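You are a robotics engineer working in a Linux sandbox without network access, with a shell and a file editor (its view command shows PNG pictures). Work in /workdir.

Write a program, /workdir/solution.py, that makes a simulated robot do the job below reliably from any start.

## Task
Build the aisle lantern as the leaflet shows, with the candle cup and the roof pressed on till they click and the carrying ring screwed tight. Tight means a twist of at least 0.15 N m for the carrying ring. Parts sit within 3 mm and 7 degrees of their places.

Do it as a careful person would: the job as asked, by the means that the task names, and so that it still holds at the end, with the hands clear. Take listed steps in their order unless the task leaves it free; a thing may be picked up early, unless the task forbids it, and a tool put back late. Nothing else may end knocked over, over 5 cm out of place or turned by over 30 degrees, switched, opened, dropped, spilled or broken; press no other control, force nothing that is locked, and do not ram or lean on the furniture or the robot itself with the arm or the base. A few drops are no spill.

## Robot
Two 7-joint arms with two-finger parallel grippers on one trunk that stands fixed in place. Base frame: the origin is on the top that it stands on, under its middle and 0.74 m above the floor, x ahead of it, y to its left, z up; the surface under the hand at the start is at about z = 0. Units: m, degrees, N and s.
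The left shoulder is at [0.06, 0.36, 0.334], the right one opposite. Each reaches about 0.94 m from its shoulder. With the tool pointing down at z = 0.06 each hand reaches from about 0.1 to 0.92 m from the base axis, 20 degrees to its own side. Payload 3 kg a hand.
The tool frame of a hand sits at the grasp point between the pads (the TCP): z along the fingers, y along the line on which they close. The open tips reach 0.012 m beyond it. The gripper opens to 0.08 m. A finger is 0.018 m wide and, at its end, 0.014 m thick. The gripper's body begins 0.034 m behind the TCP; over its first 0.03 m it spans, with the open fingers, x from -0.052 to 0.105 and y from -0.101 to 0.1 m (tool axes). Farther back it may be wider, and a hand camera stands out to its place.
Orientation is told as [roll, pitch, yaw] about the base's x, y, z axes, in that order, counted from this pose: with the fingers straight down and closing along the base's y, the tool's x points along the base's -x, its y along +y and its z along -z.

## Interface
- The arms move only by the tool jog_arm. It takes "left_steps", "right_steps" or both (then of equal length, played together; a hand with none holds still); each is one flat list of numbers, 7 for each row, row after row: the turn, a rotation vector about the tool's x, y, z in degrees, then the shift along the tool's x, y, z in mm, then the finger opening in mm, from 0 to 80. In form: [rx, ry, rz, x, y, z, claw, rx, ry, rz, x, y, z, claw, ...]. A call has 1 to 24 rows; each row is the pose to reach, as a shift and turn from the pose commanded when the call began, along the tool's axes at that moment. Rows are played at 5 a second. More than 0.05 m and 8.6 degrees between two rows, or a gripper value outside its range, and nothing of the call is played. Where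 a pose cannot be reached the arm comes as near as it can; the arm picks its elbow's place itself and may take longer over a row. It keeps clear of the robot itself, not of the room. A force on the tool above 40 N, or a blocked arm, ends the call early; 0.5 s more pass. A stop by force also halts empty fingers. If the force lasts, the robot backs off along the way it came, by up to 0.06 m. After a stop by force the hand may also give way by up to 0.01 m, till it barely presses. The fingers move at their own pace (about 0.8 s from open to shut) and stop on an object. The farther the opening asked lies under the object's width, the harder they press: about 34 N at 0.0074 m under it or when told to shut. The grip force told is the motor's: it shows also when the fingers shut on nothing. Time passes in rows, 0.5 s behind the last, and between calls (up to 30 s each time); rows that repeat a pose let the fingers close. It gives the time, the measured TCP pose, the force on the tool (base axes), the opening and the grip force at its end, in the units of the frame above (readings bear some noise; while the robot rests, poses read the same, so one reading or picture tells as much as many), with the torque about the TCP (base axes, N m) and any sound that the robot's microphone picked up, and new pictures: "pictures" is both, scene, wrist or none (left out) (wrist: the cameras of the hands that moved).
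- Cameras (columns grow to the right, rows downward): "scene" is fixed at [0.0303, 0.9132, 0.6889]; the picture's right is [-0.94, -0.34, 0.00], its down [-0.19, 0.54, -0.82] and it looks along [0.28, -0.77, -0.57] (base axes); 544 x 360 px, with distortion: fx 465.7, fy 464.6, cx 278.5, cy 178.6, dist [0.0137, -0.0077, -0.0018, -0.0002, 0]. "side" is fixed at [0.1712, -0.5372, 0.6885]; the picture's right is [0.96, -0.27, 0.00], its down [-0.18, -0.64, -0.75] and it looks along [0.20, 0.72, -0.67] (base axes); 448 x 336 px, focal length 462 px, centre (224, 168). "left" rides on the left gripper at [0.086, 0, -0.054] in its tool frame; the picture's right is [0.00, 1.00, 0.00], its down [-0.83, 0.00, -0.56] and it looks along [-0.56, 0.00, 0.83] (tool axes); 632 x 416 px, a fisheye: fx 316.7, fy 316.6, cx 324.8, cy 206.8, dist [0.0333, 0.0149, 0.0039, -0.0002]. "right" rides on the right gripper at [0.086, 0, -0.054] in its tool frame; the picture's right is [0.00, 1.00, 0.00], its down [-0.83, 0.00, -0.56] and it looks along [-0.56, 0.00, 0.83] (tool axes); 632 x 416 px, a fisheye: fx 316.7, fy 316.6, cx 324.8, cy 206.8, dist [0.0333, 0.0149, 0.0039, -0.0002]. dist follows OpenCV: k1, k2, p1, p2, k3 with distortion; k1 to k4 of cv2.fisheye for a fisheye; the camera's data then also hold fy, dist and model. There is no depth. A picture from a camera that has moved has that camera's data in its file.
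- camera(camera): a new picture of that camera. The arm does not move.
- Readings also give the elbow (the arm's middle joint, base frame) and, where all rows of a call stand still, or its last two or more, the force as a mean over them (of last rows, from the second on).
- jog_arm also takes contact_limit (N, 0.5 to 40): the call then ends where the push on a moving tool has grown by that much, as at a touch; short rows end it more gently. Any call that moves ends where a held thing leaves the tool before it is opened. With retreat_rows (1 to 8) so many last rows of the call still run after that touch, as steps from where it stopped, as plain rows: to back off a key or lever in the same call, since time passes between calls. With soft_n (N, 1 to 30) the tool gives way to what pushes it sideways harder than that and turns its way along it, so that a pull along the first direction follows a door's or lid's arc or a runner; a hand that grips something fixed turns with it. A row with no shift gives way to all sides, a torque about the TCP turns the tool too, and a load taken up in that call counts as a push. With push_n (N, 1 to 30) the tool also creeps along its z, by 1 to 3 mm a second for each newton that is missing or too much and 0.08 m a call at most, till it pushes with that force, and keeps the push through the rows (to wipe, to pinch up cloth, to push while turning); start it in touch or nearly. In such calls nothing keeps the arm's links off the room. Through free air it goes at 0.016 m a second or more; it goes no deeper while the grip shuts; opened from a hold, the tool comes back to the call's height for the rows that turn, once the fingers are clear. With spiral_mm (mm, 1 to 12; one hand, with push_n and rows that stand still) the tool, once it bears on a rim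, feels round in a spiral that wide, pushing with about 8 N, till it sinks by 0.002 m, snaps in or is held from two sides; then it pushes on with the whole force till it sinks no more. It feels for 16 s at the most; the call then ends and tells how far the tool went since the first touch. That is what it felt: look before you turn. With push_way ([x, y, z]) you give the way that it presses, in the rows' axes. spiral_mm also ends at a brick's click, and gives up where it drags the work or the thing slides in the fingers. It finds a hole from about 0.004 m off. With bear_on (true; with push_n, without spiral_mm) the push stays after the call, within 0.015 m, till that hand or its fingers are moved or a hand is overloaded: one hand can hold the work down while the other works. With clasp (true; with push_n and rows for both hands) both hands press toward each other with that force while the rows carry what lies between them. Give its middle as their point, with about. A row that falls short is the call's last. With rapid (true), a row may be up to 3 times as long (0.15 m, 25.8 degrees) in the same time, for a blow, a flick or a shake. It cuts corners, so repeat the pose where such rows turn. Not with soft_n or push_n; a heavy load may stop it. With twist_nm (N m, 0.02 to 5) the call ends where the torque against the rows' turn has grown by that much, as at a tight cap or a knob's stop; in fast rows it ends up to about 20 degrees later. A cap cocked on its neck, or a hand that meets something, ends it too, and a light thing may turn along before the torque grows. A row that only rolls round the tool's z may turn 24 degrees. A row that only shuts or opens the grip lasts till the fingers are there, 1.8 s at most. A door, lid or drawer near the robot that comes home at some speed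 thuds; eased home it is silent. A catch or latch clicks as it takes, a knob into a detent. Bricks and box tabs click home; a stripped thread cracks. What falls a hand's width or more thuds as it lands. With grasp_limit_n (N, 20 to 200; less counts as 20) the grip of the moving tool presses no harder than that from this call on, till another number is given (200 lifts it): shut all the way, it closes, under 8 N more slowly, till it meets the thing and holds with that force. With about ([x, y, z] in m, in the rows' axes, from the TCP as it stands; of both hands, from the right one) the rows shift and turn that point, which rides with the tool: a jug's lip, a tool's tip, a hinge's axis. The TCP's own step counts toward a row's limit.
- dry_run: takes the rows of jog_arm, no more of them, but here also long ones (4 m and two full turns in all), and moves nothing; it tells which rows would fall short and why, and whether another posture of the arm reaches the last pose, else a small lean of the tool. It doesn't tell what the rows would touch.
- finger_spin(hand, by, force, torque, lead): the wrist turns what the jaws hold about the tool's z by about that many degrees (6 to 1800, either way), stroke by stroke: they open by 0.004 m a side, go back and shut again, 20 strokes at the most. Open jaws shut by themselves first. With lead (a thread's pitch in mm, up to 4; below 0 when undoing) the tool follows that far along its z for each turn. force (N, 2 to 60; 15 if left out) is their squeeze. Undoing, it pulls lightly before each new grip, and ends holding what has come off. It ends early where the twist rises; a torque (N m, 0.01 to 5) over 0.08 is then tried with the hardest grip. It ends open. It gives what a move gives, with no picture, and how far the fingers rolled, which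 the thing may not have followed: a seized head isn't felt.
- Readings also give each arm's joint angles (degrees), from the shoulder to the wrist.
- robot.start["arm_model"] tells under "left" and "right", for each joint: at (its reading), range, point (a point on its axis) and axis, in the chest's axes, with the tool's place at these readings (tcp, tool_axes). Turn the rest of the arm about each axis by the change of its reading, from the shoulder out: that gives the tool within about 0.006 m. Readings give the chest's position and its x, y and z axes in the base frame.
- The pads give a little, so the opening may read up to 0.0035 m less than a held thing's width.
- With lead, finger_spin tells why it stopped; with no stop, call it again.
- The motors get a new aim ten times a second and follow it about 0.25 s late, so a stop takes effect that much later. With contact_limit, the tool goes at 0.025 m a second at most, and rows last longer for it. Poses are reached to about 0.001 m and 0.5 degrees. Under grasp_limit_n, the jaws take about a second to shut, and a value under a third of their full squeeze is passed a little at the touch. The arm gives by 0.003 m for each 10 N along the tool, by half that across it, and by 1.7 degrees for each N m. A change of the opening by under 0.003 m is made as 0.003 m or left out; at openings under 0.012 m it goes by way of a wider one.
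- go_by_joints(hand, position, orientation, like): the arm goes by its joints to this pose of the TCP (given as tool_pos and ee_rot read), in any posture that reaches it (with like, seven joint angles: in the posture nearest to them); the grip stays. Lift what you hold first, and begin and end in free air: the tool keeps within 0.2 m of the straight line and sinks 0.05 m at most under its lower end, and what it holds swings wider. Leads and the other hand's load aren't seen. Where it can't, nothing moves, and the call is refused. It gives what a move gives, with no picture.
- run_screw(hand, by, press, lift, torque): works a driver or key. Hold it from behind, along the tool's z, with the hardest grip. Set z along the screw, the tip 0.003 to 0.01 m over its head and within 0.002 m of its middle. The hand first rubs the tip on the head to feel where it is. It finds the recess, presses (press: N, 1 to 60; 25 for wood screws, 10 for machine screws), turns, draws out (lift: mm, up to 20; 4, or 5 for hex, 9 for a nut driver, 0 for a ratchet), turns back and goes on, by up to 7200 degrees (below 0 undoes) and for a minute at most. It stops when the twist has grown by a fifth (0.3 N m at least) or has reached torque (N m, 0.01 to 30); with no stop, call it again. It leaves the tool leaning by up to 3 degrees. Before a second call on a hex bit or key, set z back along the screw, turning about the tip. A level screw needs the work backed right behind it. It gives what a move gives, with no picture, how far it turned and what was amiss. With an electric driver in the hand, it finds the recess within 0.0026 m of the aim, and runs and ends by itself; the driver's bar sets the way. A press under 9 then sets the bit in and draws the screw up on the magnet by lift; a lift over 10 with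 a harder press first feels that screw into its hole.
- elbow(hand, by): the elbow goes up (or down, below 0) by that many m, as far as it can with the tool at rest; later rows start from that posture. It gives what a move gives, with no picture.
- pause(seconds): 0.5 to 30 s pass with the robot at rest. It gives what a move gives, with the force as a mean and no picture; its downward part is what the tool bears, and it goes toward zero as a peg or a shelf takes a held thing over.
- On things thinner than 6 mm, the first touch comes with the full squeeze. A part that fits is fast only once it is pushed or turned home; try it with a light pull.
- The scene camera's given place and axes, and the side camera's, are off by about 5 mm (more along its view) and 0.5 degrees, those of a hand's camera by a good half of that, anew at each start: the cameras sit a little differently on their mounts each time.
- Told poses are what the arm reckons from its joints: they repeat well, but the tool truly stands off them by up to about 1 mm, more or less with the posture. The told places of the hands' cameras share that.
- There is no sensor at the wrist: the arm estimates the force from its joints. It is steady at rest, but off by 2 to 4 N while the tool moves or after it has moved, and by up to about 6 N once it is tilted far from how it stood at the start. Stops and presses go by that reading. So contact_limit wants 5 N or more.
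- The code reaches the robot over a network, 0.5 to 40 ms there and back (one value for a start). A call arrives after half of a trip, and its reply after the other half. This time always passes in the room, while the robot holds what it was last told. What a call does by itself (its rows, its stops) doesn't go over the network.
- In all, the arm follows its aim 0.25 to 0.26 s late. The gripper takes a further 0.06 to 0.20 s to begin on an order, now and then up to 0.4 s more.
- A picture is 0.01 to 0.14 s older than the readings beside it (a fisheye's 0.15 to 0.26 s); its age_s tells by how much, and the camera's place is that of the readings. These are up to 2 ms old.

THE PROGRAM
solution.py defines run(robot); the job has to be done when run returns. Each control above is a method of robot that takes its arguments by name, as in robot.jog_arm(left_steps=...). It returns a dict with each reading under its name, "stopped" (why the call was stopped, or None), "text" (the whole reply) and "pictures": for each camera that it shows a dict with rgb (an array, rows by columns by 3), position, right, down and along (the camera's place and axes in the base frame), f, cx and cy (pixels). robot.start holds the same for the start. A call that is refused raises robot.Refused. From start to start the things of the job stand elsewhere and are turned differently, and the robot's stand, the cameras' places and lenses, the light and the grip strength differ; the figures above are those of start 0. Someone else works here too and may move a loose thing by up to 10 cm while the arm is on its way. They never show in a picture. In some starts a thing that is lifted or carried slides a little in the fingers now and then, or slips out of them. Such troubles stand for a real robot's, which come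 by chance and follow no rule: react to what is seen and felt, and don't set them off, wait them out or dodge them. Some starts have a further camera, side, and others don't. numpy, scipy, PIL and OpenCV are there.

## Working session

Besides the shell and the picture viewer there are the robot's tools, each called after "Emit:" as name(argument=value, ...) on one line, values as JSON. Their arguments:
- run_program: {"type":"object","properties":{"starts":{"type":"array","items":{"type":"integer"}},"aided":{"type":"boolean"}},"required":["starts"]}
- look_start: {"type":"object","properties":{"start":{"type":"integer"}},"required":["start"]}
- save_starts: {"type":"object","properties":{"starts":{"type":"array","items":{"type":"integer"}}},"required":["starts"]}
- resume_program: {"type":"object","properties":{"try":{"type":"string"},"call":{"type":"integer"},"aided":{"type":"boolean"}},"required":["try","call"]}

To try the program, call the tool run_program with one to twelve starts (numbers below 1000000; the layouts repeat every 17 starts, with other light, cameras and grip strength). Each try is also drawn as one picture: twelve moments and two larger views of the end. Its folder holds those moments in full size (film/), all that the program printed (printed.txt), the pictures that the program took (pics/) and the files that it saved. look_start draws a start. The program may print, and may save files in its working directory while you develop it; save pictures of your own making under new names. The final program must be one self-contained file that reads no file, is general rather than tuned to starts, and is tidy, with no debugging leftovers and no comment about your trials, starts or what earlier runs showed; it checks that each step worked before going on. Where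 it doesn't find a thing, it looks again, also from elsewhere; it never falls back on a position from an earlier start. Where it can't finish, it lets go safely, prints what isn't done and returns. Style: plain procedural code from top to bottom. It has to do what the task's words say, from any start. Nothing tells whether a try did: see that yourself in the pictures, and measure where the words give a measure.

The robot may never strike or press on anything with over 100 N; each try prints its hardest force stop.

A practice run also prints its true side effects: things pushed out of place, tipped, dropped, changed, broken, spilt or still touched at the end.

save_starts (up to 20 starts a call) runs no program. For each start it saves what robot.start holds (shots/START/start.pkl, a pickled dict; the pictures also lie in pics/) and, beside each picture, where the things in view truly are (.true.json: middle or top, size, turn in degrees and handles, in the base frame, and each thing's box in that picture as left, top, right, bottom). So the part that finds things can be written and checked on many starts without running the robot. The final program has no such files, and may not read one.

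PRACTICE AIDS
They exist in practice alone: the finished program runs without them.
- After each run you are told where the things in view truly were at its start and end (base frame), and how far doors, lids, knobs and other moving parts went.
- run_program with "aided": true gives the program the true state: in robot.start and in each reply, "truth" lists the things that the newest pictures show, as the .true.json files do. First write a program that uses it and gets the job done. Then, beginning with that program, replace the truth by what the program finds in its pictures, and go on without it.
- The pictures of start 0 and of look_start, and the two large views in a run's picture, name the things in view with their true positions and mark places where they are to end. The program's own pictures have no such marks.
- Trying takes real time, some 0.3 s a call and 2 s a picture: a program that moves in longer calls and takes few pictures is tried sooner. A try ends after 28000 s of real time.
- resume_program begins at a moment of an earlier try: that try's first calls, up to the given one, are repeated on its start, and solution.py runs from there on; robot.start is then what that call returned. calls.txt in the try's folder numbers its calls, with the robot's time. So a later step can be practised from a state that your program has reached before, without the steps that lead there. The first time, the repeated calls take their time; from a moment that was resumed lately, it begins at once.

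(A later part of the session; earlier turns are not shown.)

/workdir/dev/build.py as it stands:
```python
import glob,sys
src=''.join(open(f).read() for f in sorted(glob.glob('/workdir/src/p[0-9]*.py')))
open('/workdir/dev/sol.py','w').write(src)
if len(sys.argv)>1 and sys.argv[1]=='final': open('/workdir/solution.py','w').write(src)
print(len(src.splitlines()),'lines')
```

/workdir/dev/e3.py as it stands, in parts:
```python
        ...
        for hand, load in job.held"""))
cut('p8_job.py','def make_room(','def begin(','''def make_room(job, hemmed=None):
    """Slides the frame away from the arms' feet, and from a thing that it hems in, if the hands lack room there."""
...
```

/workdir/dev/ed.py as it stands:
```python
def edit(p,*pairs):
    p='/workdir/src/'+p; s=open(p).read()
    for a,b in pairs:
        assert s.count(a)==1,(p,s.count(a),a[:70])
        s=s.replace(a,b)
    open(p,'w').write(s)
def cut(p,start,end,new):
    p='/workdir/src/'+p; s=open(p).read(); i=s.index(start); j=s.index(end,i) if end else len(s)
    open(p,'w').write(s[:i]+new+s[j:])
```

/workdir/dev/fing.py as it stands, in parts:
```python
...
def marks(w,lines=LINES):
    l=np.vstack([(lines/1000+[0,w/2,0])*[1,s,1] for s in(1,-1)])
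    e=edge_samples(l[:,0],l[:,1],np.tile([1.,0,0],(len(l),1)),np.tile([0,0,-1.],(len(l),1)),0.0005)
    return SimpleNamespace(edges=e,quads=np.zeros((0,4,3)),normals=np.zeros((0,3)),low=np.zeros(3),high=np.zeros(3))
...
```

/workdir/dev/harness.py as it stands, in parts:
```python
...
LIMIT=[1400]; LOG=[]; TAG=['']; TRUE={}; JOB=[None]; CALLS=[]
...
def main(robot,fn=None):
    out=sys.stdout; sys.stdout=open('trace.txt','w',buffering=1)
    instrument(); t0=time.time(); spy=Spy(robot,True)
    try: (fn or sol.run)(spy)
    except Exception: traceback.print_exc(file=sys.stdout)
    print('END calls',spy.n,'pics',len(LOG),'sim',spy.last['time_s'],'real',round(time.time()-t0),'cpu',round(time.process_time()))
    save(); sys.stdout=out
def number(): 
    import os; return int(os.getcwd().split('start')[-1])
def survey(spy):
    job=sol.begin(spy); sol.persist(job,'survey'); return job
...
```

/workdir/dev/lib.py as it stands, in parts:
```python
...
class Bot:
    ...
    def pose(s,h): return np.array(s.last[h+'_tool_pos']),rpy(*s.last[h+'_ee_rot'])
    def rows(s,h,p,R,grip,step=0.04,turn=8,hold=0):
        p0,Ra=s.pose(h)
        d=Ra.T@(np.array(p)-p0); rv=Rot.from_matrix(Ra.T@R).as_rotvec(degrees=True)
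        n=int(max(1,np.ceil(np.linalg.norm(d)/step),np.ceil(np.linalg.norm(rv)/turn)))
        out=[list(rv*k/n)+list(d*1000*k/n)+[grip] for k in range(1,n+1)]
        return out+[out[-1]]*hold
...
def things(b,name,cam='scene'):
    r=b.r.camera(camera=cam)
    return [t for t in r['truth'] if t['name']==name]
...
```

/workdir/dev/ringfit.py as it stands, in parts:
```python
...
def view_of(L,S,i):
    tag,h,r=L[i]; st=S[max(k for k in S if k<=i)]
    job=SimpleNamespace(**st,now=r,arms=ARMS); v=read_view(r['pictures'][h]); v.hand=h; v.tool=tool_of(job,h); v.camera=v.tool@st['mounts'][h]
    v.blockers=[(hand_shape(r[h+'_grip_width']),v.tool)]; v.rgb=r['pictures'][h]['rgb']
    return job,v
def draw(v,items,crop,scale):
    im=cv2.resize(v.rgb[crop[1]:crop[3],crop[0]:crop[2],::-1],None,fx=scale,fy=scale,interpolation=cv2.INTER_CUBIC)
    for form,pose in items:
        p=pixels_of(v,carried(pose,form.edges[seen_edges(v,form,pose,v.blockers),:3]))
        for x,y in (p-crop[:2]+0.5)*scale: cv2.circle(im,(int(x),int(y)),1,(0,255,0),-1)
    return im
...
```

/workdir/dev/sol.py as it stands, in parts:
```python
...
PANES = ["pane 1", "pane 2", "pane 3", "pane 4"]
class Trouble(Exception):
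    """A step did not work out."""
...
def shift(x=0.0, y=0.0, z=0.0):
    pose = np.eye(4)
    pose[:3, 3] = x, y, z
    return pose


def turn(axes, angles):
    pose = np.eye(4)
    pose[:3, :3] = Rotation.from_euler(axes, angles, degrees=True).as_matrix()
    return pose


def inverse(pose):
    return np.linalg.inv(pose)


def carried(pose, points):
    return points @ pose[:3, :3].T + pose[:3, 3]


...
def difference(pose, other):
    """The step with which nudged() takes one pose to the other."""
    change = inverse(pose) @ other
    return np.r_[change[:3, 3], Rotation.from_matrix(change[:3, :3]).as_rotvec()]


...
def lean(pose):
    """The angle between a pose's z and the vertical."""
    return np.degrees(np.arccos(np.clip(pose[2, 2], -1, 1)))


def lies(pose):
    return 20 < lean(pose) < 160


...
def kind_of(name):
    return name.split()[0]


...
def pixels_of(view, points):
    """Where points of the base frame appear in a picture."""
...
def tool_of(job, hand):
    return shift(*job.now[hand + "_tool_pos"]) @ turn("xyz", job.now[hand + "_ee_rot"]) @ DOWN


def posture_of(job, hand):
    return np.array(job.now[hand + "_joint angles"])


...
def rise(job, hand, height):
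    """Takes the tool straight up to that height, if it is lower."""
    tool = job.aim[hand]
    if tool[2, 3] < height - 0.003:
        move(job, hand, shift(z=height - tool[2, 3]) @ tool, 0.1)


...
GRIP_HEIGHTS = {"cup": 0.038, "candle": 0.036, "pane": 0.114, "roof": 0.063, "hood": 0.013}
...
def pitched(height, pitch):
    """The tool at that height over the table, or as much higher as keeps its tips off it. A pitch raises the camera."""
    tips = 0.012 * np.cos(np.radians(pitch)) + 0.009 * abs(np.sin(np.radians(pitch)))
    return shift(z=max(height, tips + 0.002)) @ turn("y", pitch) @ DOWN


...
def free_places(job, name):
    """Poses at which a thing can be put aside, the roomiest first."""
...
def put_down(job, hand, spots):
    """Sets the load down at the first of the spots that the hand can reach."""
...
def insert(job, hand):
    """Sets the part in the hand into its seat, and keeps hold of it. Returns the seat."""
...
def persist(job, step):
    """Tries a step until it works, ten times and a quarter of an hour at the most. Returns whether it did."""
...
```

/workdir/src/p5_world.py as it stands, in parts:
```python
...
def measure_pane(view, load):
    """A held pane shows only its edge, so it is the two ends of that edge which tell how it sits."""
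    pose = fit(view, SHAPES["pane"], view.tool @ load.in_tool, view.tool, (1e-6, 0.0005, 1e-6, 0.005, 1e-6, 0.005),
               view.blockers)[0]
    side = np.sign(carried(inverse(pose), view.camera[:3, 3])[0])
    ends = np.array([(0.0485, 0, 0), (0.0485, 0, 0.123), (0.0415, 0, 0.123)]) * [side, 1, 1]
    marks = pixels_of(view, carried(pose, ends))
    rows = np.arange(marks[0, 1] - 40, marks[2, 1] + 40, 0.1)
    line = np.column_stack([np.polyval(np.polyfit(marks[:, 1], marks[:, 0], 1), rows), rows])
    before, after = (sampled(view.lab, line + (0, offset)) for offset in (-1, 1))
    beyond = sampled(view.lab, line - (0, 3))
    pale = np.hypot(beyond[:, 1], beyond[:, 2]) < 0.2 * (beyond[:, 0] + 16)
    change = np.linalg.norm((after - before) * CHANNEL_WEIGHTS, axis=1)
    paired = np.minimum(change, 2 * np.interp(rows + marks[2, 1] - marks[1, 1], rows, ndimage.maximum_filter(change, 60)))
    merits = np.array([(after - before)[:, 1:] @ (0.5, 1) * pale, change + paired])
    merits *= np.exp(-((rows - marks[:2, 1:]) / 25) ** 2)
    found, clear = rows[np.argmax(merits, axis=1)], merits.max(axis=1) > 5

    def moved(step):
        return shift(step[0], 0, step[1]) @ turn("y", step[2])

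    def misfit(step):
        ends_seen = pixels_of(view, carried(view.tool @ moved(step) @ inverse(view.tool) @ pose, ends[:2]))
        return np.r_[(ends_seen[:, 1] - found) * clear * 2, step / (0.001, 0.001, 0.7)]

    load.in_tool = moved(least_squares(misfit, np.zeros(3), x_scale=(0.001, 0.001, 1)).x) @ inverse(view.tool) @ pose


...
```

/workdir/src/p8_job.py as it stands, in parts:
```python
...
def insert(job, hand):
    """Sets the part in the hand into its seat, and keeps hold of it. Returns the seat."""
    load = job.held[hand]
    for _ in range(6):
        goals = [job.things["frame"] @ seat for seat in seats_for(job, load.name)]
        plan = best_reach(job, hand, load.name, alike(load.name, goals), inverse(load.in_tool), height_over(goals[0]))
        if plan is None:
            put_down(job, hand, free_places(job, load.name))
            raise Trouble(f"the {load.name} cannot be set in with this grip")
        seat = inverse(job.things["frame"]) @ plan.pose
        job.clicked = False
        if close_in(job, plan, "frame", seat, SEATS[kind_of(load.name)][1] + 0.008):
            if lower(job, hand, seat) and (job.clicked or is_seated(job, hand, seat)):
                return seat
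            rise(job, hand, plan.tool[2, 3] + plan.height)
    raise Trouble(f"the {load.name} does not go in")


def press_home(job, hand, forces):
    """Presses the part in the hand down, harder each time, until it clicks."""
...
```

```bash
cd /workdir/dev; export OMP_NUM_THREADS=1; cat > e_tmp.py <<'E'
from ed import *
edit('p5_world.py',
("""    side = np.sign(carried(inverse(pose), view.camera[:3, 3])[0])
""","""    side = np.sign(pose[:3, 0] @ view.tool[:3, 0])
"""),
("""    rows = np.arange(marks[0, 1] - 40, marks[2, 1] + 40, 0.1)
""","""    rows = np.arange(marks[:2, 1].min() - 40, marks[2, 1] + 40, 0.1)
"""),
("""    found, clear = rows[np.argmax(merits, axis=1)], merits.max(axis=1) > 5
""","""    found, clear = rows[np.argmax(merits, axis=1)], merits.max(axis=1) > 5
    clear[0] &= marks[0, 1] < marks[1, 1] - 15  # From a slanted hand, the head of the pane hides its foot.
"""))
E
python3 e_tmp.py; python3 build.py; cat > t_tmp.py <<'E'
from ringfit import *
import copy
L,S,C=load('040_start125')
job,v=view_of(L,S,41)
# in_tool as gripped
st=S[42]
tool=tool_of(SimpleNamespace(now=C[204][3]),'left')
for i in (42,43,44,50):
    job,v=view_of(L,S,i)
    j41=S[42]
    pane=j41['things']['pane 4']
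    best=min((inverse(tool)@pane@turn('z',a) for a in (0,180)),key=lambda p:np.linalg.norm(difference(p,job.held['left'].in_tool)))
    load=copy.copy(job.held['left']); old=load.in_tool; load.in_tool=best
    measure_pane(v,load)
    print(i,np.round(difference(best,old)*[1000,1000,1000,57,57,57],1),np.round(difference(best,load.in_tool)*[1000,1000,1000,57,57,57],1))
E
python3 t_tmp.py; cat x_invert.py | head -40; cat stub.py
```

```text
2113 lines
42 [ 7.6 -0.2 -1.1 -0.1 -0.1  0. ] [ 0.5 -0.  -0.1  0.  -0.   0. ]
43 [ 7.7 -0.2 -1.1 -0.1 -0.1  0. ] [ 0.5 -0.  -0.1  0.  -0.   0. ]
44 [ 7.7 -0.2 -1.1 -0.1 -0.1 -0. ] [ 0.5 -0.  -0.1  0.  -0.  -0. ]
50 [ 7.7 -0.2 -1.1 -0.1 -0.1 -0. ] [ 0.5 -0.  -0.1  0.  -0.  -0. ]
import sys; sys.path.insert(0,'/workdir/dev')
import harness,sol,numpy as np
from sol import *
def flip(job,name,rng):
    hand=sol.fetch(job,name,[]); sol.take_view(job,hand)
    load=job.held[hand]; load.in_tool=load.in_tool@HEADSTANDS[name]
    keep=sol.GRIP_HEIGHTS[name],sol.sight_offer,sol.measure_load
    sol.GRIP_HEIGHTS[name]=0.022 if name=='cup' else 0.013; sol.sight_offer=lambda j,t,p:p; sol.measure_load=lambda v,l:1
    try:
        hand=sol.hand_over(job,hand)
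        spots=sol.free_places(job,name); rng.shuffle(spots)
        sol.put_down(job,hand,spots)
    finally: sol.GRIP_HEIGHTS[name],sol.sight_offer,sol.measure_load=keep
    job.things[name]=shift(0.03,0.02)@job.things[name]
    job.fallen=name; print('FLIPPED',name)
def exp(spy):
    harness.LIMIT[0]=1100
    job=harness.survey(spy); n=harness.number(); rng=np.random.default_rng(n); sol.persist(job,'frame')
    harness.wrap('find_fallen',lambda r,job,name:print('FOUND',name,round(lean(job.things[name]))))
    try: flip(job,'cup',rng)
    except Trouble as t: print('flip failed',t)
    print('CUP',sol.persist(job,'cup'))
    try: flip(job,'hood',rng)
    except Trouble as t: print('flip failed',t); return
    if n%4==0:
        for step in ["candle","clearing",*PANES,"roof","hood"]: print(step,sol.persist(job,step))
    else:
        sol.find_fallen(job,'hood'); job.fallen=None
        hand=sol.fetch(job,'hood',[]); sol.put_down(job,hand,sol.free_places(job,'hood')); sol.look_for(job,hand,'hood'); print('HOOD',lean(job.things['hood']))
def run(robot): harness.main(robot,exp)
import sys
sys.path.insert(0,'/workdir/dev')
import harness
def run(robot): harness.main(robot)
```

```bash
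cd /workdir/dev; export OMP_NUM_THREADS=1; cat > e_tmp.py <<'E'
from ed import *
edit('p8_job.py',
('''    """Sets the part in the hand into its seat, and keeps hold of it. Returns the seat."""
    load = job.held[hand]
    for _ in range(6):
''','''    """Sets the part in the hand into its seat, and keeps hold of it. Returns the seat. A part that will not go in
    is put down, to be gripped anew."""
    load = job.held[hand]
    for _ in range(6):
'''),
('''        if plan is None:
            put_down(job, hand, free_places(job, load.name))
            raise Trouble(f"the {load.name} cannot be set in with this grip")
        seat''','''        if plan is None:
            break
        seat'''),
('''            rise(job, hand, plan.tool[2, 3] + plan.height)
    raise Trouble(f"the {load.name} does not go in")
''','''            rise(job, hand, plan.tool[2, 3] + plan.height)
            job.failed[hand] += [plan.postures[0]] * (attempt > 1)
    put_down(job, hand, free_places(job, load.name))
    raise Trouble(f"the {load.name} does not go in with this grip")
'''),
('''    load = job.held[hand]
    for _ in range(6):
''','''    load = job.held[hand]
    for attempt in range(6):
'''))
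E
python3 e_tmp.py; sed -n '/^def insert/,/^def press_home/p' ../src/p8_job.py; cut -c1-200 ../runs/040_start123/trace.txt | head -70
```

```text
def insert(job, hand):
    """Sets the part in the hand into its seat, and keeps hold of it. Returns the seat. A part that will not go in
    is put down, to be gripped anew."""
    load = job.held[hand]
    for attempt in range(6):
        goals = [job.things["frame"] @ seat for seat in seats_for(job, load.name)]
        plan = best_reach(job, hand, load.name, alike(load.name, goals), inverse(load.in_tool), height_over(goals[0]))
        if plan is None:
            break
        seat = inverse(job.things["frame"]) @ plan.pose
        job.clicked = False
        if close_in(job, plan, "frame", seat, SEATS[kind_of(load.name)][1] + 0.008):
            if lower(job, hand, seat) and (job.clicked or is_seated(job, hand, seat)):
                return seat
            rise(job, hand, plan.tool[2, 3] + plan.height)
            job.failed[hand] += [plan.postures[0]] * (attempt > 1)
    put_down(job, hand, free_places(job, load.name))
    raise Trouble(f"the {load.name} does not go in with this grip")


def press_home(job, hand, forces):
  #8 look r cup moved 4.1 
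  #9 look r cup moved 61.4 
take cup right cost 4.6 lean 30 -> False 0.0622 t 100.7
  [refused] go_by_joints right [159.  27. -55. 125. -23.  53. -59.] [0.01 0.16 0.18] from [144.   8. -14.  98.  -5.  96. -51.]
  [refused] go_by_joints right [159.  27. -55. 125. -23.  53. -59.] [0.01 0.16 0.18] from [150.  17. -32. 111. -15.  75. -54.]
  [refused] go_by_joints right [159.  27. -55. 125. -23.  53. -59.] [0.01 0.16 0.18] from [152.  21. -41. 118. -21.  64. -55.]
cup: the right arm has no way there: it found no way there; nothing moved
  [refused] go_by_joints right [159.  27. -55. 125. -23.  53. -59.] [0.01 0.16 0.18] from [154.  22. -24. 120. -44.  58. -58.]
  [refused] go_by_joints right [159.  27. -55. 125. -23.  53. -59.] [0.01 0.16 0.18] from [152.  24. -35. 122. -36.  57. -57.]
  [refused] go_by_joints right [159.  27. -55. 125. -23.  53. -59.] [0.01 0.16 0.18] from [154.  24. -43. 124. -31.  55. -57.]
cup: the right arm has no way there: it found no way there; nothing moved
  #10 look r cup moved 0.9 
  [73 t189 take cup] ["right hand out of reach, approached as far as the arm can: row 1 (row 1: the arm would meet the robot's body; short by 0.036 m and 0.0 degrees)"]
take cup right cost 4.8 lean 30 -> False 0.0622 t 189.2
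  #11 look l cup moved 0.4 
  [86 t235 take cup] ["left hand out of reach, approached as far as the arm can: row 3 (row 3: the arm would meet the robot's body; short by 0.012 m and 0.0 degrees)"]
take cup left cost 5.5 lean 52 -> False 0.0622 t 237.1
  [refused] go_by_joints right [137.  27. -27. 118. -47.  74. -41.] [0.01 0.16 0.18] from [146. -11.  16.  71.  14. 138. -26.]
  [refused] go_by_joints right [137.  27. -27. 118. -47.  74. -41.] [0.01 0.16 0.18] from [137.   8.  -0.  94. -16. 106. -33.]
  [refused] go_by_joints right [137.  27. -27. 118. -47.  74. -41.] [0.01 0.16 0.18] from [135.  17. -12. 106. -32.  90. -36.]
  [refused] go_by_joints right [138.  22. -21. 112. -39.  82. -39.] [-0.06  0.16  0.23] from [135.  17. -12. 106. -32.  90. -36.]
cup: the right arm has no way there: it found no way there; nothing moved
  [refused] go_by_joints right [137.  27. -27. 118. -47.  74. -41.] [0.01 0.16 0.18] from [135.  16. -11. 104. -33.  93. -38.]
  [refused] go_by_joints right [136.  21. -19. 111. -40.  83. -39.] [-0.07  0.16  0.24] from [135.  16. -11. 104. -33.  93. -38.]
cup: the right arm has no way there: it found no way there; nothing moved
  [refused] go_by_joints right [137.  27. -27. 118. -47.  74. -41.] [0.01 0.16 0.18] from [135.  16. -11. 104. -33.  93. -38.]
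  [refused] go_by_joints right [136.  21. -19. 111. -40.  83. -39.] [-0.07  0.16  0.24] from [135.  16. -11. 104. -33.  93. -38.]
cup: the right arm has no way there: it found no way there; nothing moved
  #12 look l cup moved 0.6 
  #13 look l cup moved 0.8 
take cup left cost 4.1 lean 62 -> True 0.0437 t 454.9
  [127 t456 cup] ['stopped in row 5 (left hand): the held thing left the tool; the commanded pose is now the ']
cup: the cup slipped out of the fingers
found again cup
  [posture off] right [ 96. -41.  12.  84. -16. 105.  -2.] [-211.   -4.  -22.   -7.  -96.   63.   34.]
  [refused] go_by_joints right [148.  40. -48. 107.   1.  90. -36.] [0.01 0.11 0.16] from [141.   2. -16. 100.  -1.  95. -28.]
  [refused] go_by_joints right [149.  21. -37. 104.   0.  92. -32.] [-0.13  0.11  0.27] from [141.   2. -16. 100.  -1.  95. -28.]
  [refused] go_by_joints right [149.  21. -37. 104.   0.  92. -32.] [-0.13  0.11  0.27] from [144.  11. -25. 102.  -1.  94. -30.]
cup: the right arm has no way there: it found no way there; nothing moved
  [refused] go_by_joints right [148.  40. -48. 107.   1.  90. -36.] [0.01 0.11 0.16] from [144.  11. -25. 102.  -1.  94. -29.]
  [refused] go_by_joints right [146.  25. -36. 105.  -0.  92. -33.] [-0.1   0.11  0.23] from [144.  11. -25. 102.  -1.  94. -29.]
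cup: the right arm has no way there: it found no way there; nothing moved
cup: the hands cannot get at the cup
cup: no clear way for the right arm
Not done: cup, candle, clearing, pane 1, pane 2, pane 3, pane 4, roof, hood, ring, screwing
END calls 177 pics 18 sim 680.9 real 1408 cpu 430
```

```bash
cd /workdir/dev; export OMP_NUM_THREADS=1; cat > e_tmp.py <<'E'
from ed import *
edit('p8_job.py',
('''            job.failed[hand] += [plan.postures[0]] * (attempt > 1)
''',''),
('''    for attempt in range(6):
        goals''','''    for _ in range(5):
        goals'''),
('''            rise(job, hand, plan.tool[2, 3] + plan.height)
    put_down(job, hand, free_places(job, load.name))
''','''            rise(job, hand, plan.tool[2, 3] + plan.height)
    job.failed[hand].append(posture_of(job, hand))
    put_down(job, hand, free_places(job, load.name))
'''))
E
python3 e_tmp.py; python3 build.py
cat > x_slant.py <<'E'
import sys; sys.path.insert(0,'/workdir/dev')
import harness,sol,numpy as np
from sol import *
def exp(spy):
    harness.LIMIT[0]=900
    job=harness.survey(spy); n=harness.number(); sol.persist(job,'frame')
    orig=sol.grips_for; want=[None]
    def grips_for(job,name,pose,goals,fb):
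        g=orig(job,name,pose,goals,fb)
        if want[0] is not None and fb and not lies(pose) and kind_of(name) in('pane','hood'):
            p,a=want[0]; a*=kind_of(name)=='pane'
            return [(0,shift(a)@pitched(GRIP_HEIGHTS[kind_of(name)],p))]+[(e+3,x) for e,x in g]
        return g
    sol.grips_for=grips_for
    todo=[[(30,0),(42,0.02),(-18,0),(52,-0.02),(42,0)],[(42,0),(30,-0.02),(-30,0.02),(62,0),(30,0)],[(52,0),(15,-0.02),(30,0.02),(-18,-0.02),(-18,0)]][n%3]
    low=sol.lower; cnt=[0]
    def lower(job,hand,seat):
        if n%2==0 and cnt[0]<5: cnt[0]+=1; print('FORCED no'); return False
        return low(job,hand,seat)
    sol.lower=lower
    for step,w in zip([*PANES,'roof','hood'],todo[:4]+[None,todo[4]]):
        want[0]=w; print('WANT',w); print(step,sol.persist(job,step))
def run(robot): harness.main(robot,exp)
E
cp x_slant.py ../solution.py
```

```text
2115 lines
```

Emit:
run_program(starts=[0,1,2,3,7,5])

```text
start 0: the program ran to its end; ended at 467 s after 296 calls; force stops 0; side effects: none; picture: runs/041_start0/film.png
truly, at the start (base frame, m): lantern frame middle [0.179, 0.191, 0.072], turned -88.0 degrees; votive candle middle [0.295, 0.24, 0.026], turned 149.0 degrees; lantern pane middle [0.379, 0.02, 0.07], turned -6.0 degrees; lantern pane middle [0.374, -0.024, 0.07], turned -6.0 degrees; lantern pane middle [0.368, -0.075, 0.07], turned -6.0 degrees; lantern pane middle [0.363, -0.119, 0.07], turned -6.0 degrees; chimney hood middle [0.523, -0.002, 0.006], turned -123.0 degrees; candle cup middle [0.436, 0.133, 0.024], turned 61.0 degrees; lantern roof middle [0.338, 0.445, 0.046], turned -97.0 degrees; carrying ring middle [0.21, -0.006, 0.01], turned 56.0 degrees; leaflet middle [0.615, 0.392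, 0.133], turned -86.0 degrees; pane block middle [0.371, -0.049, 0.016], turned -96.0 degrees
truly, at the end (base frame, m): lantern frame middle [0.21, 0.131, 0.072], turned -79.0 degrees; votive candle middle [0.295, 0.24, 0.026], turned 149.0 degrees; lantern pane middle [0.159, 0.121, 0.08], turned -79.0 degrees; lantern pane middle [0.2, 0.182, 0.08], turned 11.0 degrees; lantern pane middle [0.261, 0.142, 0.08], turned 102.0 degrees; lantern pane middle [0.219, 0.08, 0.08], turned 11.0 degrees; chimney hood middle [0.209, 0.131, 0.209], turned -172.0 degrees; candle cup middle [0.436, 0.133, 0.024], turned 61.0 degrees; lantern roof middle [0.21, 0.131, 0.181], turned 11.0 degrees; carrying ring middle [0.21, -0.006, 0.01], turned 56.0 degrees; pane block middle [0.371, -0.049, 0.016], turned -96.0 degrees

start 1: the program ran to its end; ended at 312 s after 183 calls; force stops 0; side effects: none; picture: runs/041_start1/film.png
truly, at the start (base frame, m): lantern frame middle [0.324, 0.023, 0.072], turned 5.0 degrees; votive candle middle [0.218, 0.204, 0.026], turned 6.0 degrees; lantern pane middle [0.38, -0.096, 0.07], turned 5.0 degrees; lantern pane middle [0.384, -0.14, 0.07], turned 5.0 degrees; lantern pane middle [0.388, -0.191, 0.07], turned 5.0 degrees; lantern pane middle [0.392, -0.236, 0.07], turned 5.0 degrees; chimney hood middle [0.19, -0.112, 0.006], turned 166.0 degrees; candle cup middle [0.393, 0.176, 0.024], turned 132.0 degrees; lantern roof middle [0.356, 0.386, 0.046], turned 158.0 degrees; carrying ring middle [0.49, -0.063, 0.01], turned 41.0 degrees; leaflet middle [0.618, 0.239, 0.133], turned -97.0 degrees; pane block middle [0.386, -0.166, 0.016], turned -85.0 degrees
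truly, at the end (base frame, m): lantern frame middle [0.324, 0.023, 0.072], turned 5.0 degrees; votive candle middle [0.218, 0.204, 0.026], turned 6.0 degrees; lantern pane middle [0.32, 0.075, 0.08], turned 5.0 degrees; lantern pane middle [0.376, 0.028, 0.08], turned -85.0 degrees; lantern pane middle [0.273, 0.019, 0.08], turned -85.0 degrees; lantern pane middle [0.329, -0.028, 0.08], turned 6.0 degrees; chimney hood middle [0.324, 0.023, 0.209], turned 156.0 degrees; candle cup middle [0.393, 0.176, 0.024], turned 132.0 degrees; lantern roof middle [0.324, 0.023, 0.181], turned -175.0 degrees; carrying ring middle [0.49, -0.063, 0.01], turned 41.0 degrees; pane block middle [0.386, -0.166, 0.016], turned -85.0 degrees; leaflet middle [0.618, 0.239, 0.133], turned -97.0 degrees

start 2: the program ran to its end; ended at 384 s after 246 calls; force stops 0; side effects: none; picture: runs/041_start2/film.png
truly, at the start (base frame, m): lantern frame middle [0.267, 0.106, 0.072], turned 96.0 degrees; votive candle middle [0.214, 0.272, 0.026], turned -41.0 degrees; lantern pane middle [0.368, -0.018, 0.07], turned 11.0 degrees; lantern pane middle [0.376, -0.062, 0.07], turned 11.0 degrees; lantern pane middle [0.385, -0.112, 0.07], turned 11.0 degrees; lantern pane middle [0.394, -0.156, 0.07], turned 11.0 degrees; chimney hood middle [0.1, -0.148, 0.006], turned 169.0 degrees; candle cup middle [0.444, 0.169, 0.024], turned 180.0 degrees; lantern roof middle [0.388, 0.368, 0.046], turned 11.0 degrees; carrying ring middle [0.078, 0.142, 0.01], turned -131.0 degrees; leaflet middle [0.591, 0.45, 0.133], turned -90.0 degrees; pane block middle [0.381, -0.087, 0.016], turned -79.0 degrees
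truly, at the end (base frame, m): lantern frame middle [0.267, 0.106, 0.072], turned 96.0 degrees; votive candle middle [0.214, 0.272, 0.026], turned -41.0 degrees; lantern pane middle [0.261, 0.158, 0.08], turned 6.0 degrees; lantern pane middle [0.215, 0.102, 0.08], turned -84.0 degrees; lantern pane middle [0.318, 0.112, 0.08], turned -84.0 degrees; lantern pane middle [0.272, 0.055, 0.08], turned 6.0 degrees; chimney hood middle [0.267, 0.106, 0.209], turned 160.0 degrees; candle cup middle [0.444, 0.169, 0.024], turned 180.0 degrees; lantern roof middle [0.267, 0.106, 0.181], turned 6.0 degrees; carrying ring middle [0.078, 0.142, 0.01], turned -131.0 degrees; pane block middle [0.381, -0.087, 0.016], turned -79.0 degrees

start 3: the program ran to its end; ended at 308 s after 184 calls; force stops 0; side effects: none; picture: runs/041_start3/film.png
truly, at the start (base frame, m): lantern frame middle [0.238, -0.099, 0.072], turned -174.0 degrees; votive candle middle [0.474, 0.051, 0.026], turned 34.0 degrees; lantern pane middle [0.552, -0.171, 0.07], turned -30.0 degrees; lantern pane middle [0.53, -0.21, 0.07], turned -30.0 degrees; lantern pane middle [0.504, -0.254, 0.07], turned -30.0 degrees; lantern pane middle [0.482, -0.293, 0.07], turned -30.0 degrees; chimney hood middle [0.334, -0.337, 0.006], turned 134.0 degrees; candle cup middle [0.21, 0.297, 0.024], turned 117.0 degrees; lantern roof middle [0.339, 0.158, 0.046], turned 113.0 degrees; carrying ring middle [0.259, -0.438, 0.01], turned 10.0 degrees; leaflet middle [0.629, 0.184, 0.133], turned -93.0 degrees; pane block middle [0.517, -0.232, 0.016], turned -120.0 degrees
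truly, at the end (base frame, m): lantern frame middle [0.238, -0.099, 0.072], turned -174.0 degrees; votive candle middle [0.474, 0.051, 0.026], turned 34.0 degrees; lantern pane middle [0.186, -0.105, 0.08], turned 96.0 degrees; lantern pane middle [0.233, -0.048, 0.08], turned -174.0 degrees; lantern pane middle [0.289, -0.094, 0.08], turned -84.0 degrees; lantern pane middle [0.244, -0.151, 0.08], turned 6.0 degrees; chimney hood middle [0.238, -0.1, 0.209], turned 170.0 degrees; candle cup middle [0.21, 0.297, 0.024], turned 117.0 degrees; lantern roof middle [0.238, -0.099, 0.181], turned 96.0 degrees; carrying ring middle [0.259, -0.438, 0.01], turned 10.0 degrees; pane block middle [0.517, -0.232, 0.016], turned -120.0 degrees

start 7: the program ran to its end; ended at 291 s after 176 calls; force stops 0; side effects: none; picture: runs/041_start7/film.png
truly, at the start (base frame, m): lantern frame middle [0.412, 0.17, 0.072], turned 90.0 degrees; votive candle middle [0.406, 0.391, 0.026], turned -103.0 degrees; lantern pane middle [0.378, -0.005, 0.07], turned 4.0 degrees; lantern pane middle [0.381, -0.05, 0.07], turned 4.0 degrees; lantern pane middle [0.384, -0.101, 0.07], turned 4.0 degrees; lantern pane middle [0.387, -0.145, 0.07], turned 4.0 degrees; chimney hood middle [0.466, -0.244, 0.006], turned 63.0 degrees; candle cup middle [0.226, 0.107, 0.024], turned 136.0 degrees; lantern roof middle [0.267, 0.324, 0.046], turned -93.0 degrees; carrying ring middle [0.497, -0.023, 0.01], turned 74.0 degrees; leaflet middle [0.609, 0.511, 0.133], turned -78.0 degrees; pane block middle [0.383, -0.075, 0.016], turned -86.0 degrees
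truly, at the end (base frame, m): lantern frame middle [0.412, 0.17, 0.072], turned 90.0 degrees; votive candle middle [0.406, 0.391, 0.026], turned -103.0 degrees; lantern pane middle [0.463, 0.17, 0.08], turned 90.0 degrees; lantern pane middle [0.412, 0.221, 0.08], turned 0.0 degrees; lantern pane middle [0.36, 0.17, 0.08], turned 90.0 degrees; lantern pane middle [0.411, 0.118, 0.08], turned 0.0 degrees; chimney hood middle [0.411, 0.169, 0.209], turned 156.0 degrees; candle cup middle [0.226, 0.107, 0.024], turned 136.0 degrees; lantern roof middle [0.412, 0.17, 0.181], turned -90.0 degrees; carrying ring middle [0.497, -0.023, 0.01], turned 74.0 degrees; pane block middle [0.383, -0.075, 0.016], turned -86.0 degrees; leaflet middle [0.609, 0.511, 0.133], turned -78.0 degrees

start 5: the program ran to its end; ended at 362 s after 208 calls; force stops 0; side effects: none; picture: runs/041_start5/film.png
truly, at the start (base frame, m): lantern frame middle [0.374, 0.249, 0.072], turned 87.0 degrees; votive candle middle [0.224, 0.337, 0.026], turned 73.0 degrees; lantern pane middle [0.392, 0.036, 0.07], turned 13.0 degrees; lantern pane middle [0.402, -0.007, 0.07], turned 13.0 degrees; lantern pane middle [0.413, -0.057, 0.07], turned 13.0 degrees; lantern pane middle [0.423, -0.1, 0.07], turned 13.0 degrees; chimney hood middle [0.237, 0.19, 0.006], turned -162.0 degrees; candle cup middle [0.165, 0.418, 0.024], turned 76.0 degrees; lantern roof middle [0.382, 0.431, 0.046], turned -79.0 degrees; carrying ring middle [0.208, -0.118, 0.01], turned 173.0 degrees; leaflet middle [0.584, 0.517, 0.133], turned -95.0 degrees
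truly, at the end (base frame, m): lantern frame middle [0.374, 0.249, 0.072], turned 87.0 degrees; votive candle middle [0.224, 0.337, 0.026], turned 73.0 degrees; lantern pane middle [0.426, 0.246, 0.08], turned -93.0 degrees; lantern pane middle [0.377, 0.301, 0.08], turned -3.0 degrees; lantern pane middle [0.322, 0.252, 0.08], turned 87.0 degrees; lantern pane middle [0.371, 0.198, 0.08], turned -3.0 degrees; chimney hood middle [0.373, 0.249, 0.209], turned 150.0 degrees; candle cup middle [0.165, 0.418, 0.024], turned 76.0 degrees; lantern roof middle [0.374, 0.249, 0.181], turned -93.0 degrees; carrying ring middle [0.208, -0.118, 0.01], turned 173.0 degrees; pane block middle [0.407, -0.032, 0.016], turned -77.0 degrees; leaflet middle [0.584, 0.517, 0.133], turned -95.0 degrees
```

```bash
cd /workdir/runs; for s in 0 1 2 3 5 7; do echo "== $s"; grep -v "look\|FORCED\|snap\|pushed" 041_start$s/trace.txt | cut -c1-90 | sed 's/ -> True.*//; s/cost //' | tr '\n' ';' | sed 's/WANT/\nWANT/g'; echo; done
```

```text
== 0
take frame right -0.1 lean 0 -> False 0.0338 t 73.1;slid frame;take frame right 0.3 lean 0 -> False 0.0338 t 76.6;slid frame;take frame right 0.2 lean 0;slid frame;
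WANT (30, 0);take pane 1 right 3.8 lean 0;put down;pane 1: the pane 1 does not go in with this grip;take pane 1 right 4.1 lean 0; lower True 0.0003 False;pane 1 True;
WANT (42, 0.02);take pane 2 right 3.9 lean 0;  [posture off] right [ 68.   2.  -0. 125.   0.  53. -33.] [-11.   0.  12.  -0.  -1.   0. ; lower True 0.0001 False;pane 2 True;
WANT (-18, 0);take pane 3 right 1.7 lean 18; lower True -0.0002 False;pane 3 True;
WANT (52, -0.02);take pane 4 left 5.3 lean 15; lower True 0.0003 False;pane 4 True;
WANT None;take roof right 1.3 lean 18;put down;take roof right 0.1 lean 0;  [posture off] right [  44.    2.    1.  131.   -0.   47. -141.] [-15.   0.  15.  -0.  -1; lower True 0.0009 False;roof True;
WANT (42, 0);take hood left 0.8 lean 42; lower True -0.0002 False;hood True;END calls 296 pics 62 sim 467.4 real 780 cpu 46;
== 1

WANT (42, 0);take pane 1 left 3.9 lean 0; lower True 0.0 False;pane 1 True;
WANT (30, -0.02);take pane 2 left 3.8 lean 0; lower True -0.0003 False;pane 2 True;
WANT (-30, 0.02);take pane 3 left 3.8 lean 0; lower True -0.0005 False;pane 3 True;
WANT (62, 0);take pane 4 left 3.6 lean 0; lower True 0.0004 False;pane 4 True;
WANT None;take roof right 0.6 lean 0; lower True 0.0019 False;roof True;
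WANT (30, 0);  [posture off] left [ 46.   3.  -1.  80.  -0. 112. -63.] [-11.   0.  12.  -0.  -0.   0.  ;take hood left 0.5 lean 30; lower True -0.0002 False;hood True;END calls 183 pics 38 sim 312.0 real 525 cpu 33;
== 2

WANT (52, 0);take pane 1 right 3.8 lean 0;put down;pane 1: the pane 1 does not go in with this grip;  [posture off] left [ 34.   0.   1.  76.   0. 103.  78.] [-14.   0.  14.  -0.  -0.   0.  ;take pane 1 left 4.0 lean 0; lower True 0.0003 False;pane 1 True;
WANT (15, -0.02);take pane 2 left 1.5 lean 15; lower True -0.0002 False;pane 2 True;
WANT (30, 0.02);take pane 3 left 2.0 lean 30; lower True -0.0003 False;pane 3 True;
WANT (-18, -0.02);take pane 4 right 0.7 lean 18; lower True -0.0001 False;pane 4 True;
WANT None;take roof right 0.3 lean 0; lower True 0.0009 False;roof True;
WANT (-18, 0);take hood left 1.1 lean 18; lower True -0.0 False;hood True;END calls 246 pics 52 sim 383.7 real 667 cpu 37;
== 3

WANT (30, 0);take pane 1 left 3.9 lean 0; lower True 0.0002 False;pane 1 True;
WANT (42, 0.02);take pane 2 left 3.8 lean 0; lower True 0.0002 False;pane 2 True;
WANT (-18, 0);take pane 3 left 1.7 lean 18; lower True 0.0001 False;pane 3 True;
WANT (52, -0.02);take pane 4 left 3.5 lean 0; lower True 0.0001 False;pane 4 True;
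WANT None;take roof left 0.6 lean 0; lower True 0.0007 False;roof True;
WANT (42, 0);take hood right 0.9 lean 42; lower True -0.0002 False;hood True;END calls 184 pics 38 sim 308.3 real 511 cpu 31;
== 5

WANT (52, 0);take pane 1 right 3.8 lean 0; lower True 0.0001 False;pane 1 True;
WANT (15, -0.02);take pane 2 right 1.4 lean 15; lower True 0.0001 False;pane 2 True;
WANT (30, 0.02);take pane 3 left 2.1 lean 30; lower True 0.0 False;pane 3 True;
WANT (-18, -0.02);take pane 4 right 0.7 lean 18; lower True 0.0005 False;pane 4 True;
WANT None;take roof left 0.7 lean 15;put down;take roof right 0.1 lean 0; lower True 0.0017 False;roof True;
WANT (-18, 0);take hood right 0.8 lean 18; lower True 0.0 False;hood True;END calls 208 pics 42 sim 361.6 real 618 cpu 37;
== 7

WANT (42, 0);take pane 1 right 3.8 lean 0; lower True 0.0001 False;pane 1 True;
WANT (30, -0.02);take pane 2 right 3.8 lean 0; lower True 0.0001 False;pane 2 True;
WANT (-30, 0.02);take pane 3 right 3.8 lean 0; lower True -0.0 False;pane 3 True;
WANT (62, 0);take pane 4 right 3.3 lean 0; lower True 0.0001 False;pane 4 True;
WANT None;take roof right 0.5 lean 0; lower True 0.0025 False;roof True;
WANT (30, 0);take hood right 0.4 lean 30; lower True -0.0004 False;hood True;END calls 176 pics 38 sim 290.7 real 502 cpu 31;
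```

```bash
cd /workdir/runs; grep -n "hood" 040_start127/trace.txt | cut -c1-150; ls 040_start127/film; python3 - <<'E'
import cv2,glob,numpy as np,pickle
L=pickle.load(open('/workdir/runs/040_start127/log.pkl','rb'))
print([(i,l[0],l[1]) for i,l in enumerate(L) if 'hood' in l[0] or 'ring' in l[0]])
E
```

```text
55:  #43 look l hood moved 0.5 
56:  #44 look l hood moved 0.3 
57:take hood left cost 0.4 lean 0 -> True 0.0528 t 369.9
58:  [216 t372 hood] ['heard: thud', 'stopped in row 9 (left hand): the held thing left the tool; the commanded pose is now the ']
59:hood: the hood slipped out of the fingers
60:found again hood
61:  #49 look l hood moved 55.7 
62:take hood left cost 0.1 lean 0 -> False 0.0715 t 415.1
63:  #50 look l hood moved 0.1 
64:  #51 look l hood moved 0.0 
65:take hood left cost 0.3 lean 0 -> True 0.0518 t 428.9
66:  [252 t431 hood] ['stopped in row 7 (left hand): the held thing left the tool; the commanded pose is now the ']
67:hood: the hood slipped out of the fingers
68:found again hood
69:  #56 look l hood moved 55.8 
70:take hood left cost 0.1 lean 0 -> False 0.072 t 476.5
71:  #57 look l hood moved 0.5 
72:  #58 look l hood moved 0.2 
73:take hood left cost 0.3 lean 0 -> True 0.0519 t 490.5
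74:  #59 look l roof moved 0.6  | hood 
75:  #60 look l roof moved 0.6  | hood 
77:  #61 look l roof moved 0.2  | hood 
00_0s.png
01_25s.png
02_69s.png
03_96s.png
04_121s.png
05_173s.png
06_222s.png
07_318s.png
08_393s.png
09_485s.png
10_670s.png
11_726s.png
[(43, 'take hood', 'left'), (44, 'take hood', 'left'), (45, 'find hood', 'right'), (46, 'find hood', 'right'), (47, 'find hood', 'right'), (48, 'find hood', 'right'), (49, 'take hood', 'left'), (50, 'take hood', 'left'), (51, 'take hood', 'left'), (52, 'find hood', 'right'), (53, 'find hood', 'right'), (54, 'find hood', 'right'), (55, 'find hood', 'right'), (56, 'take hood', 'left'), (57, 'take hood', 'left'), (58, 'take hood', 'left'), (59, 'ins hood', 'left'), (60, 'ins hood', 'left'), (61, 'ins hood', 'left'), (62, 'take ring', 'right'), (63, 'take ring', 'right'), (64, 'put ring', 'right'), (65, 'put ring', 'right'), (66, 'take ring', 'right'), (67, 'take ring', 'right'), (68, 'take ring', 'right'), (71, 'ins ring', 'left'), (72, 'ins ring', 'left'), (73, 'ins ring', 'left')]
```

```bash
cd /workdir/dev; export OMP_NUM_THREADS=1; cat > t_tmp.py <<'E'
from ringfit import *
L,S,C=load('040_start127')
rows=[]
ims=[]
for i,k in ((44,45),(45,49),(46,49),(49,50),(51,52),(56,57),(58,59),(73,None)):
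    job,v=view_of(L,S,i)
    pose=S[k]['things']['hood'] if k else job.things['hood']
    if k: print(i,round(lean(pose)),np.round(pose[:3,3],3))
    c=pixels_of(v,carried(pose,np.array([0,0,0.005]))).astype(int); c=np.clip(c,70,[560,345]); crop=np.r_[c-70,c+70]
    ims.append(draw(v,[],crop,2.4))
cv2.imwrite('/workdir/view/s.png',np.vstack([np.hstack(ims[:4]),np.hstack(ims[4:])]))
E
python3 t_tmp.py
```

```text
44 0 [ 0.285 -0.227  0.   ]
45 180 [ 0.285 -0.227  0.012]
46 180 [ 0.285 -0.227  0.012]
49 0 [ 0.284 -0.227  0.   ]
51 0 [ 0.284 -0.227  0.   ]
56 0 [ 0.284 -0.232  0.   ]
58 0 [ 0.284 -0.233  0.   ]
```

View /workdir/view/s.png

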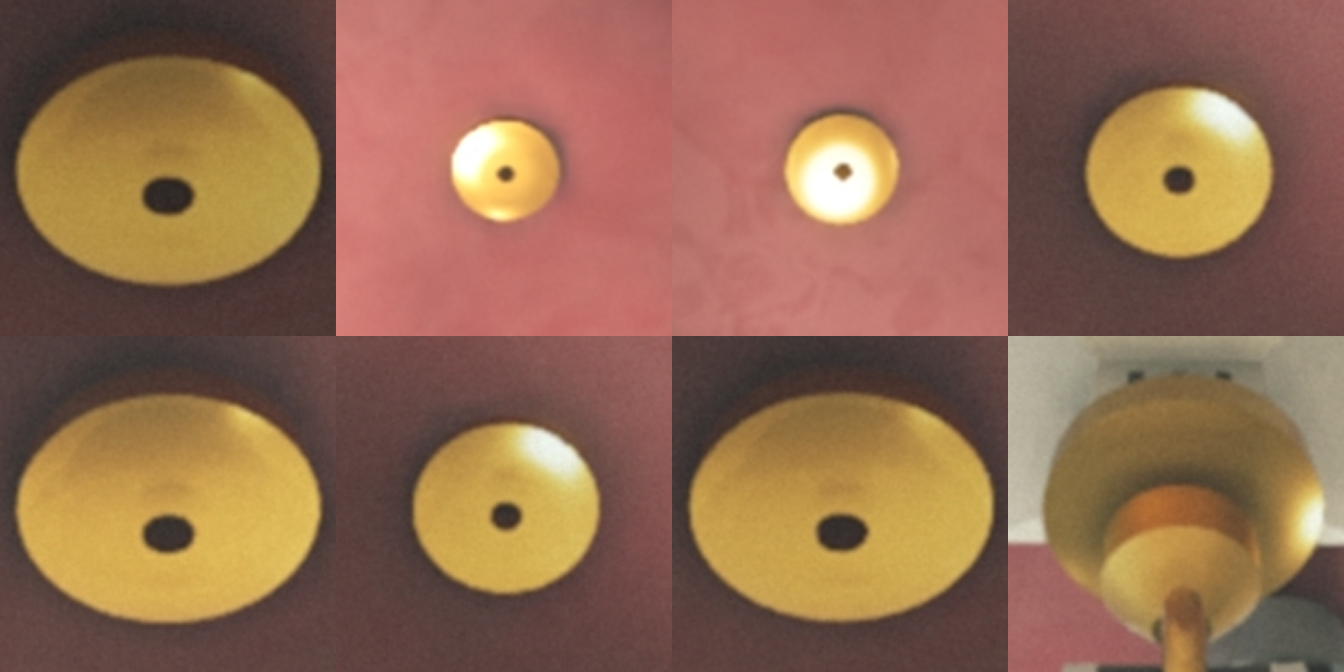

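```bash
cd /workdir; cp -r src src_bak_0940; cp dev/stub.py solution.py
```

```text
(no output)
```

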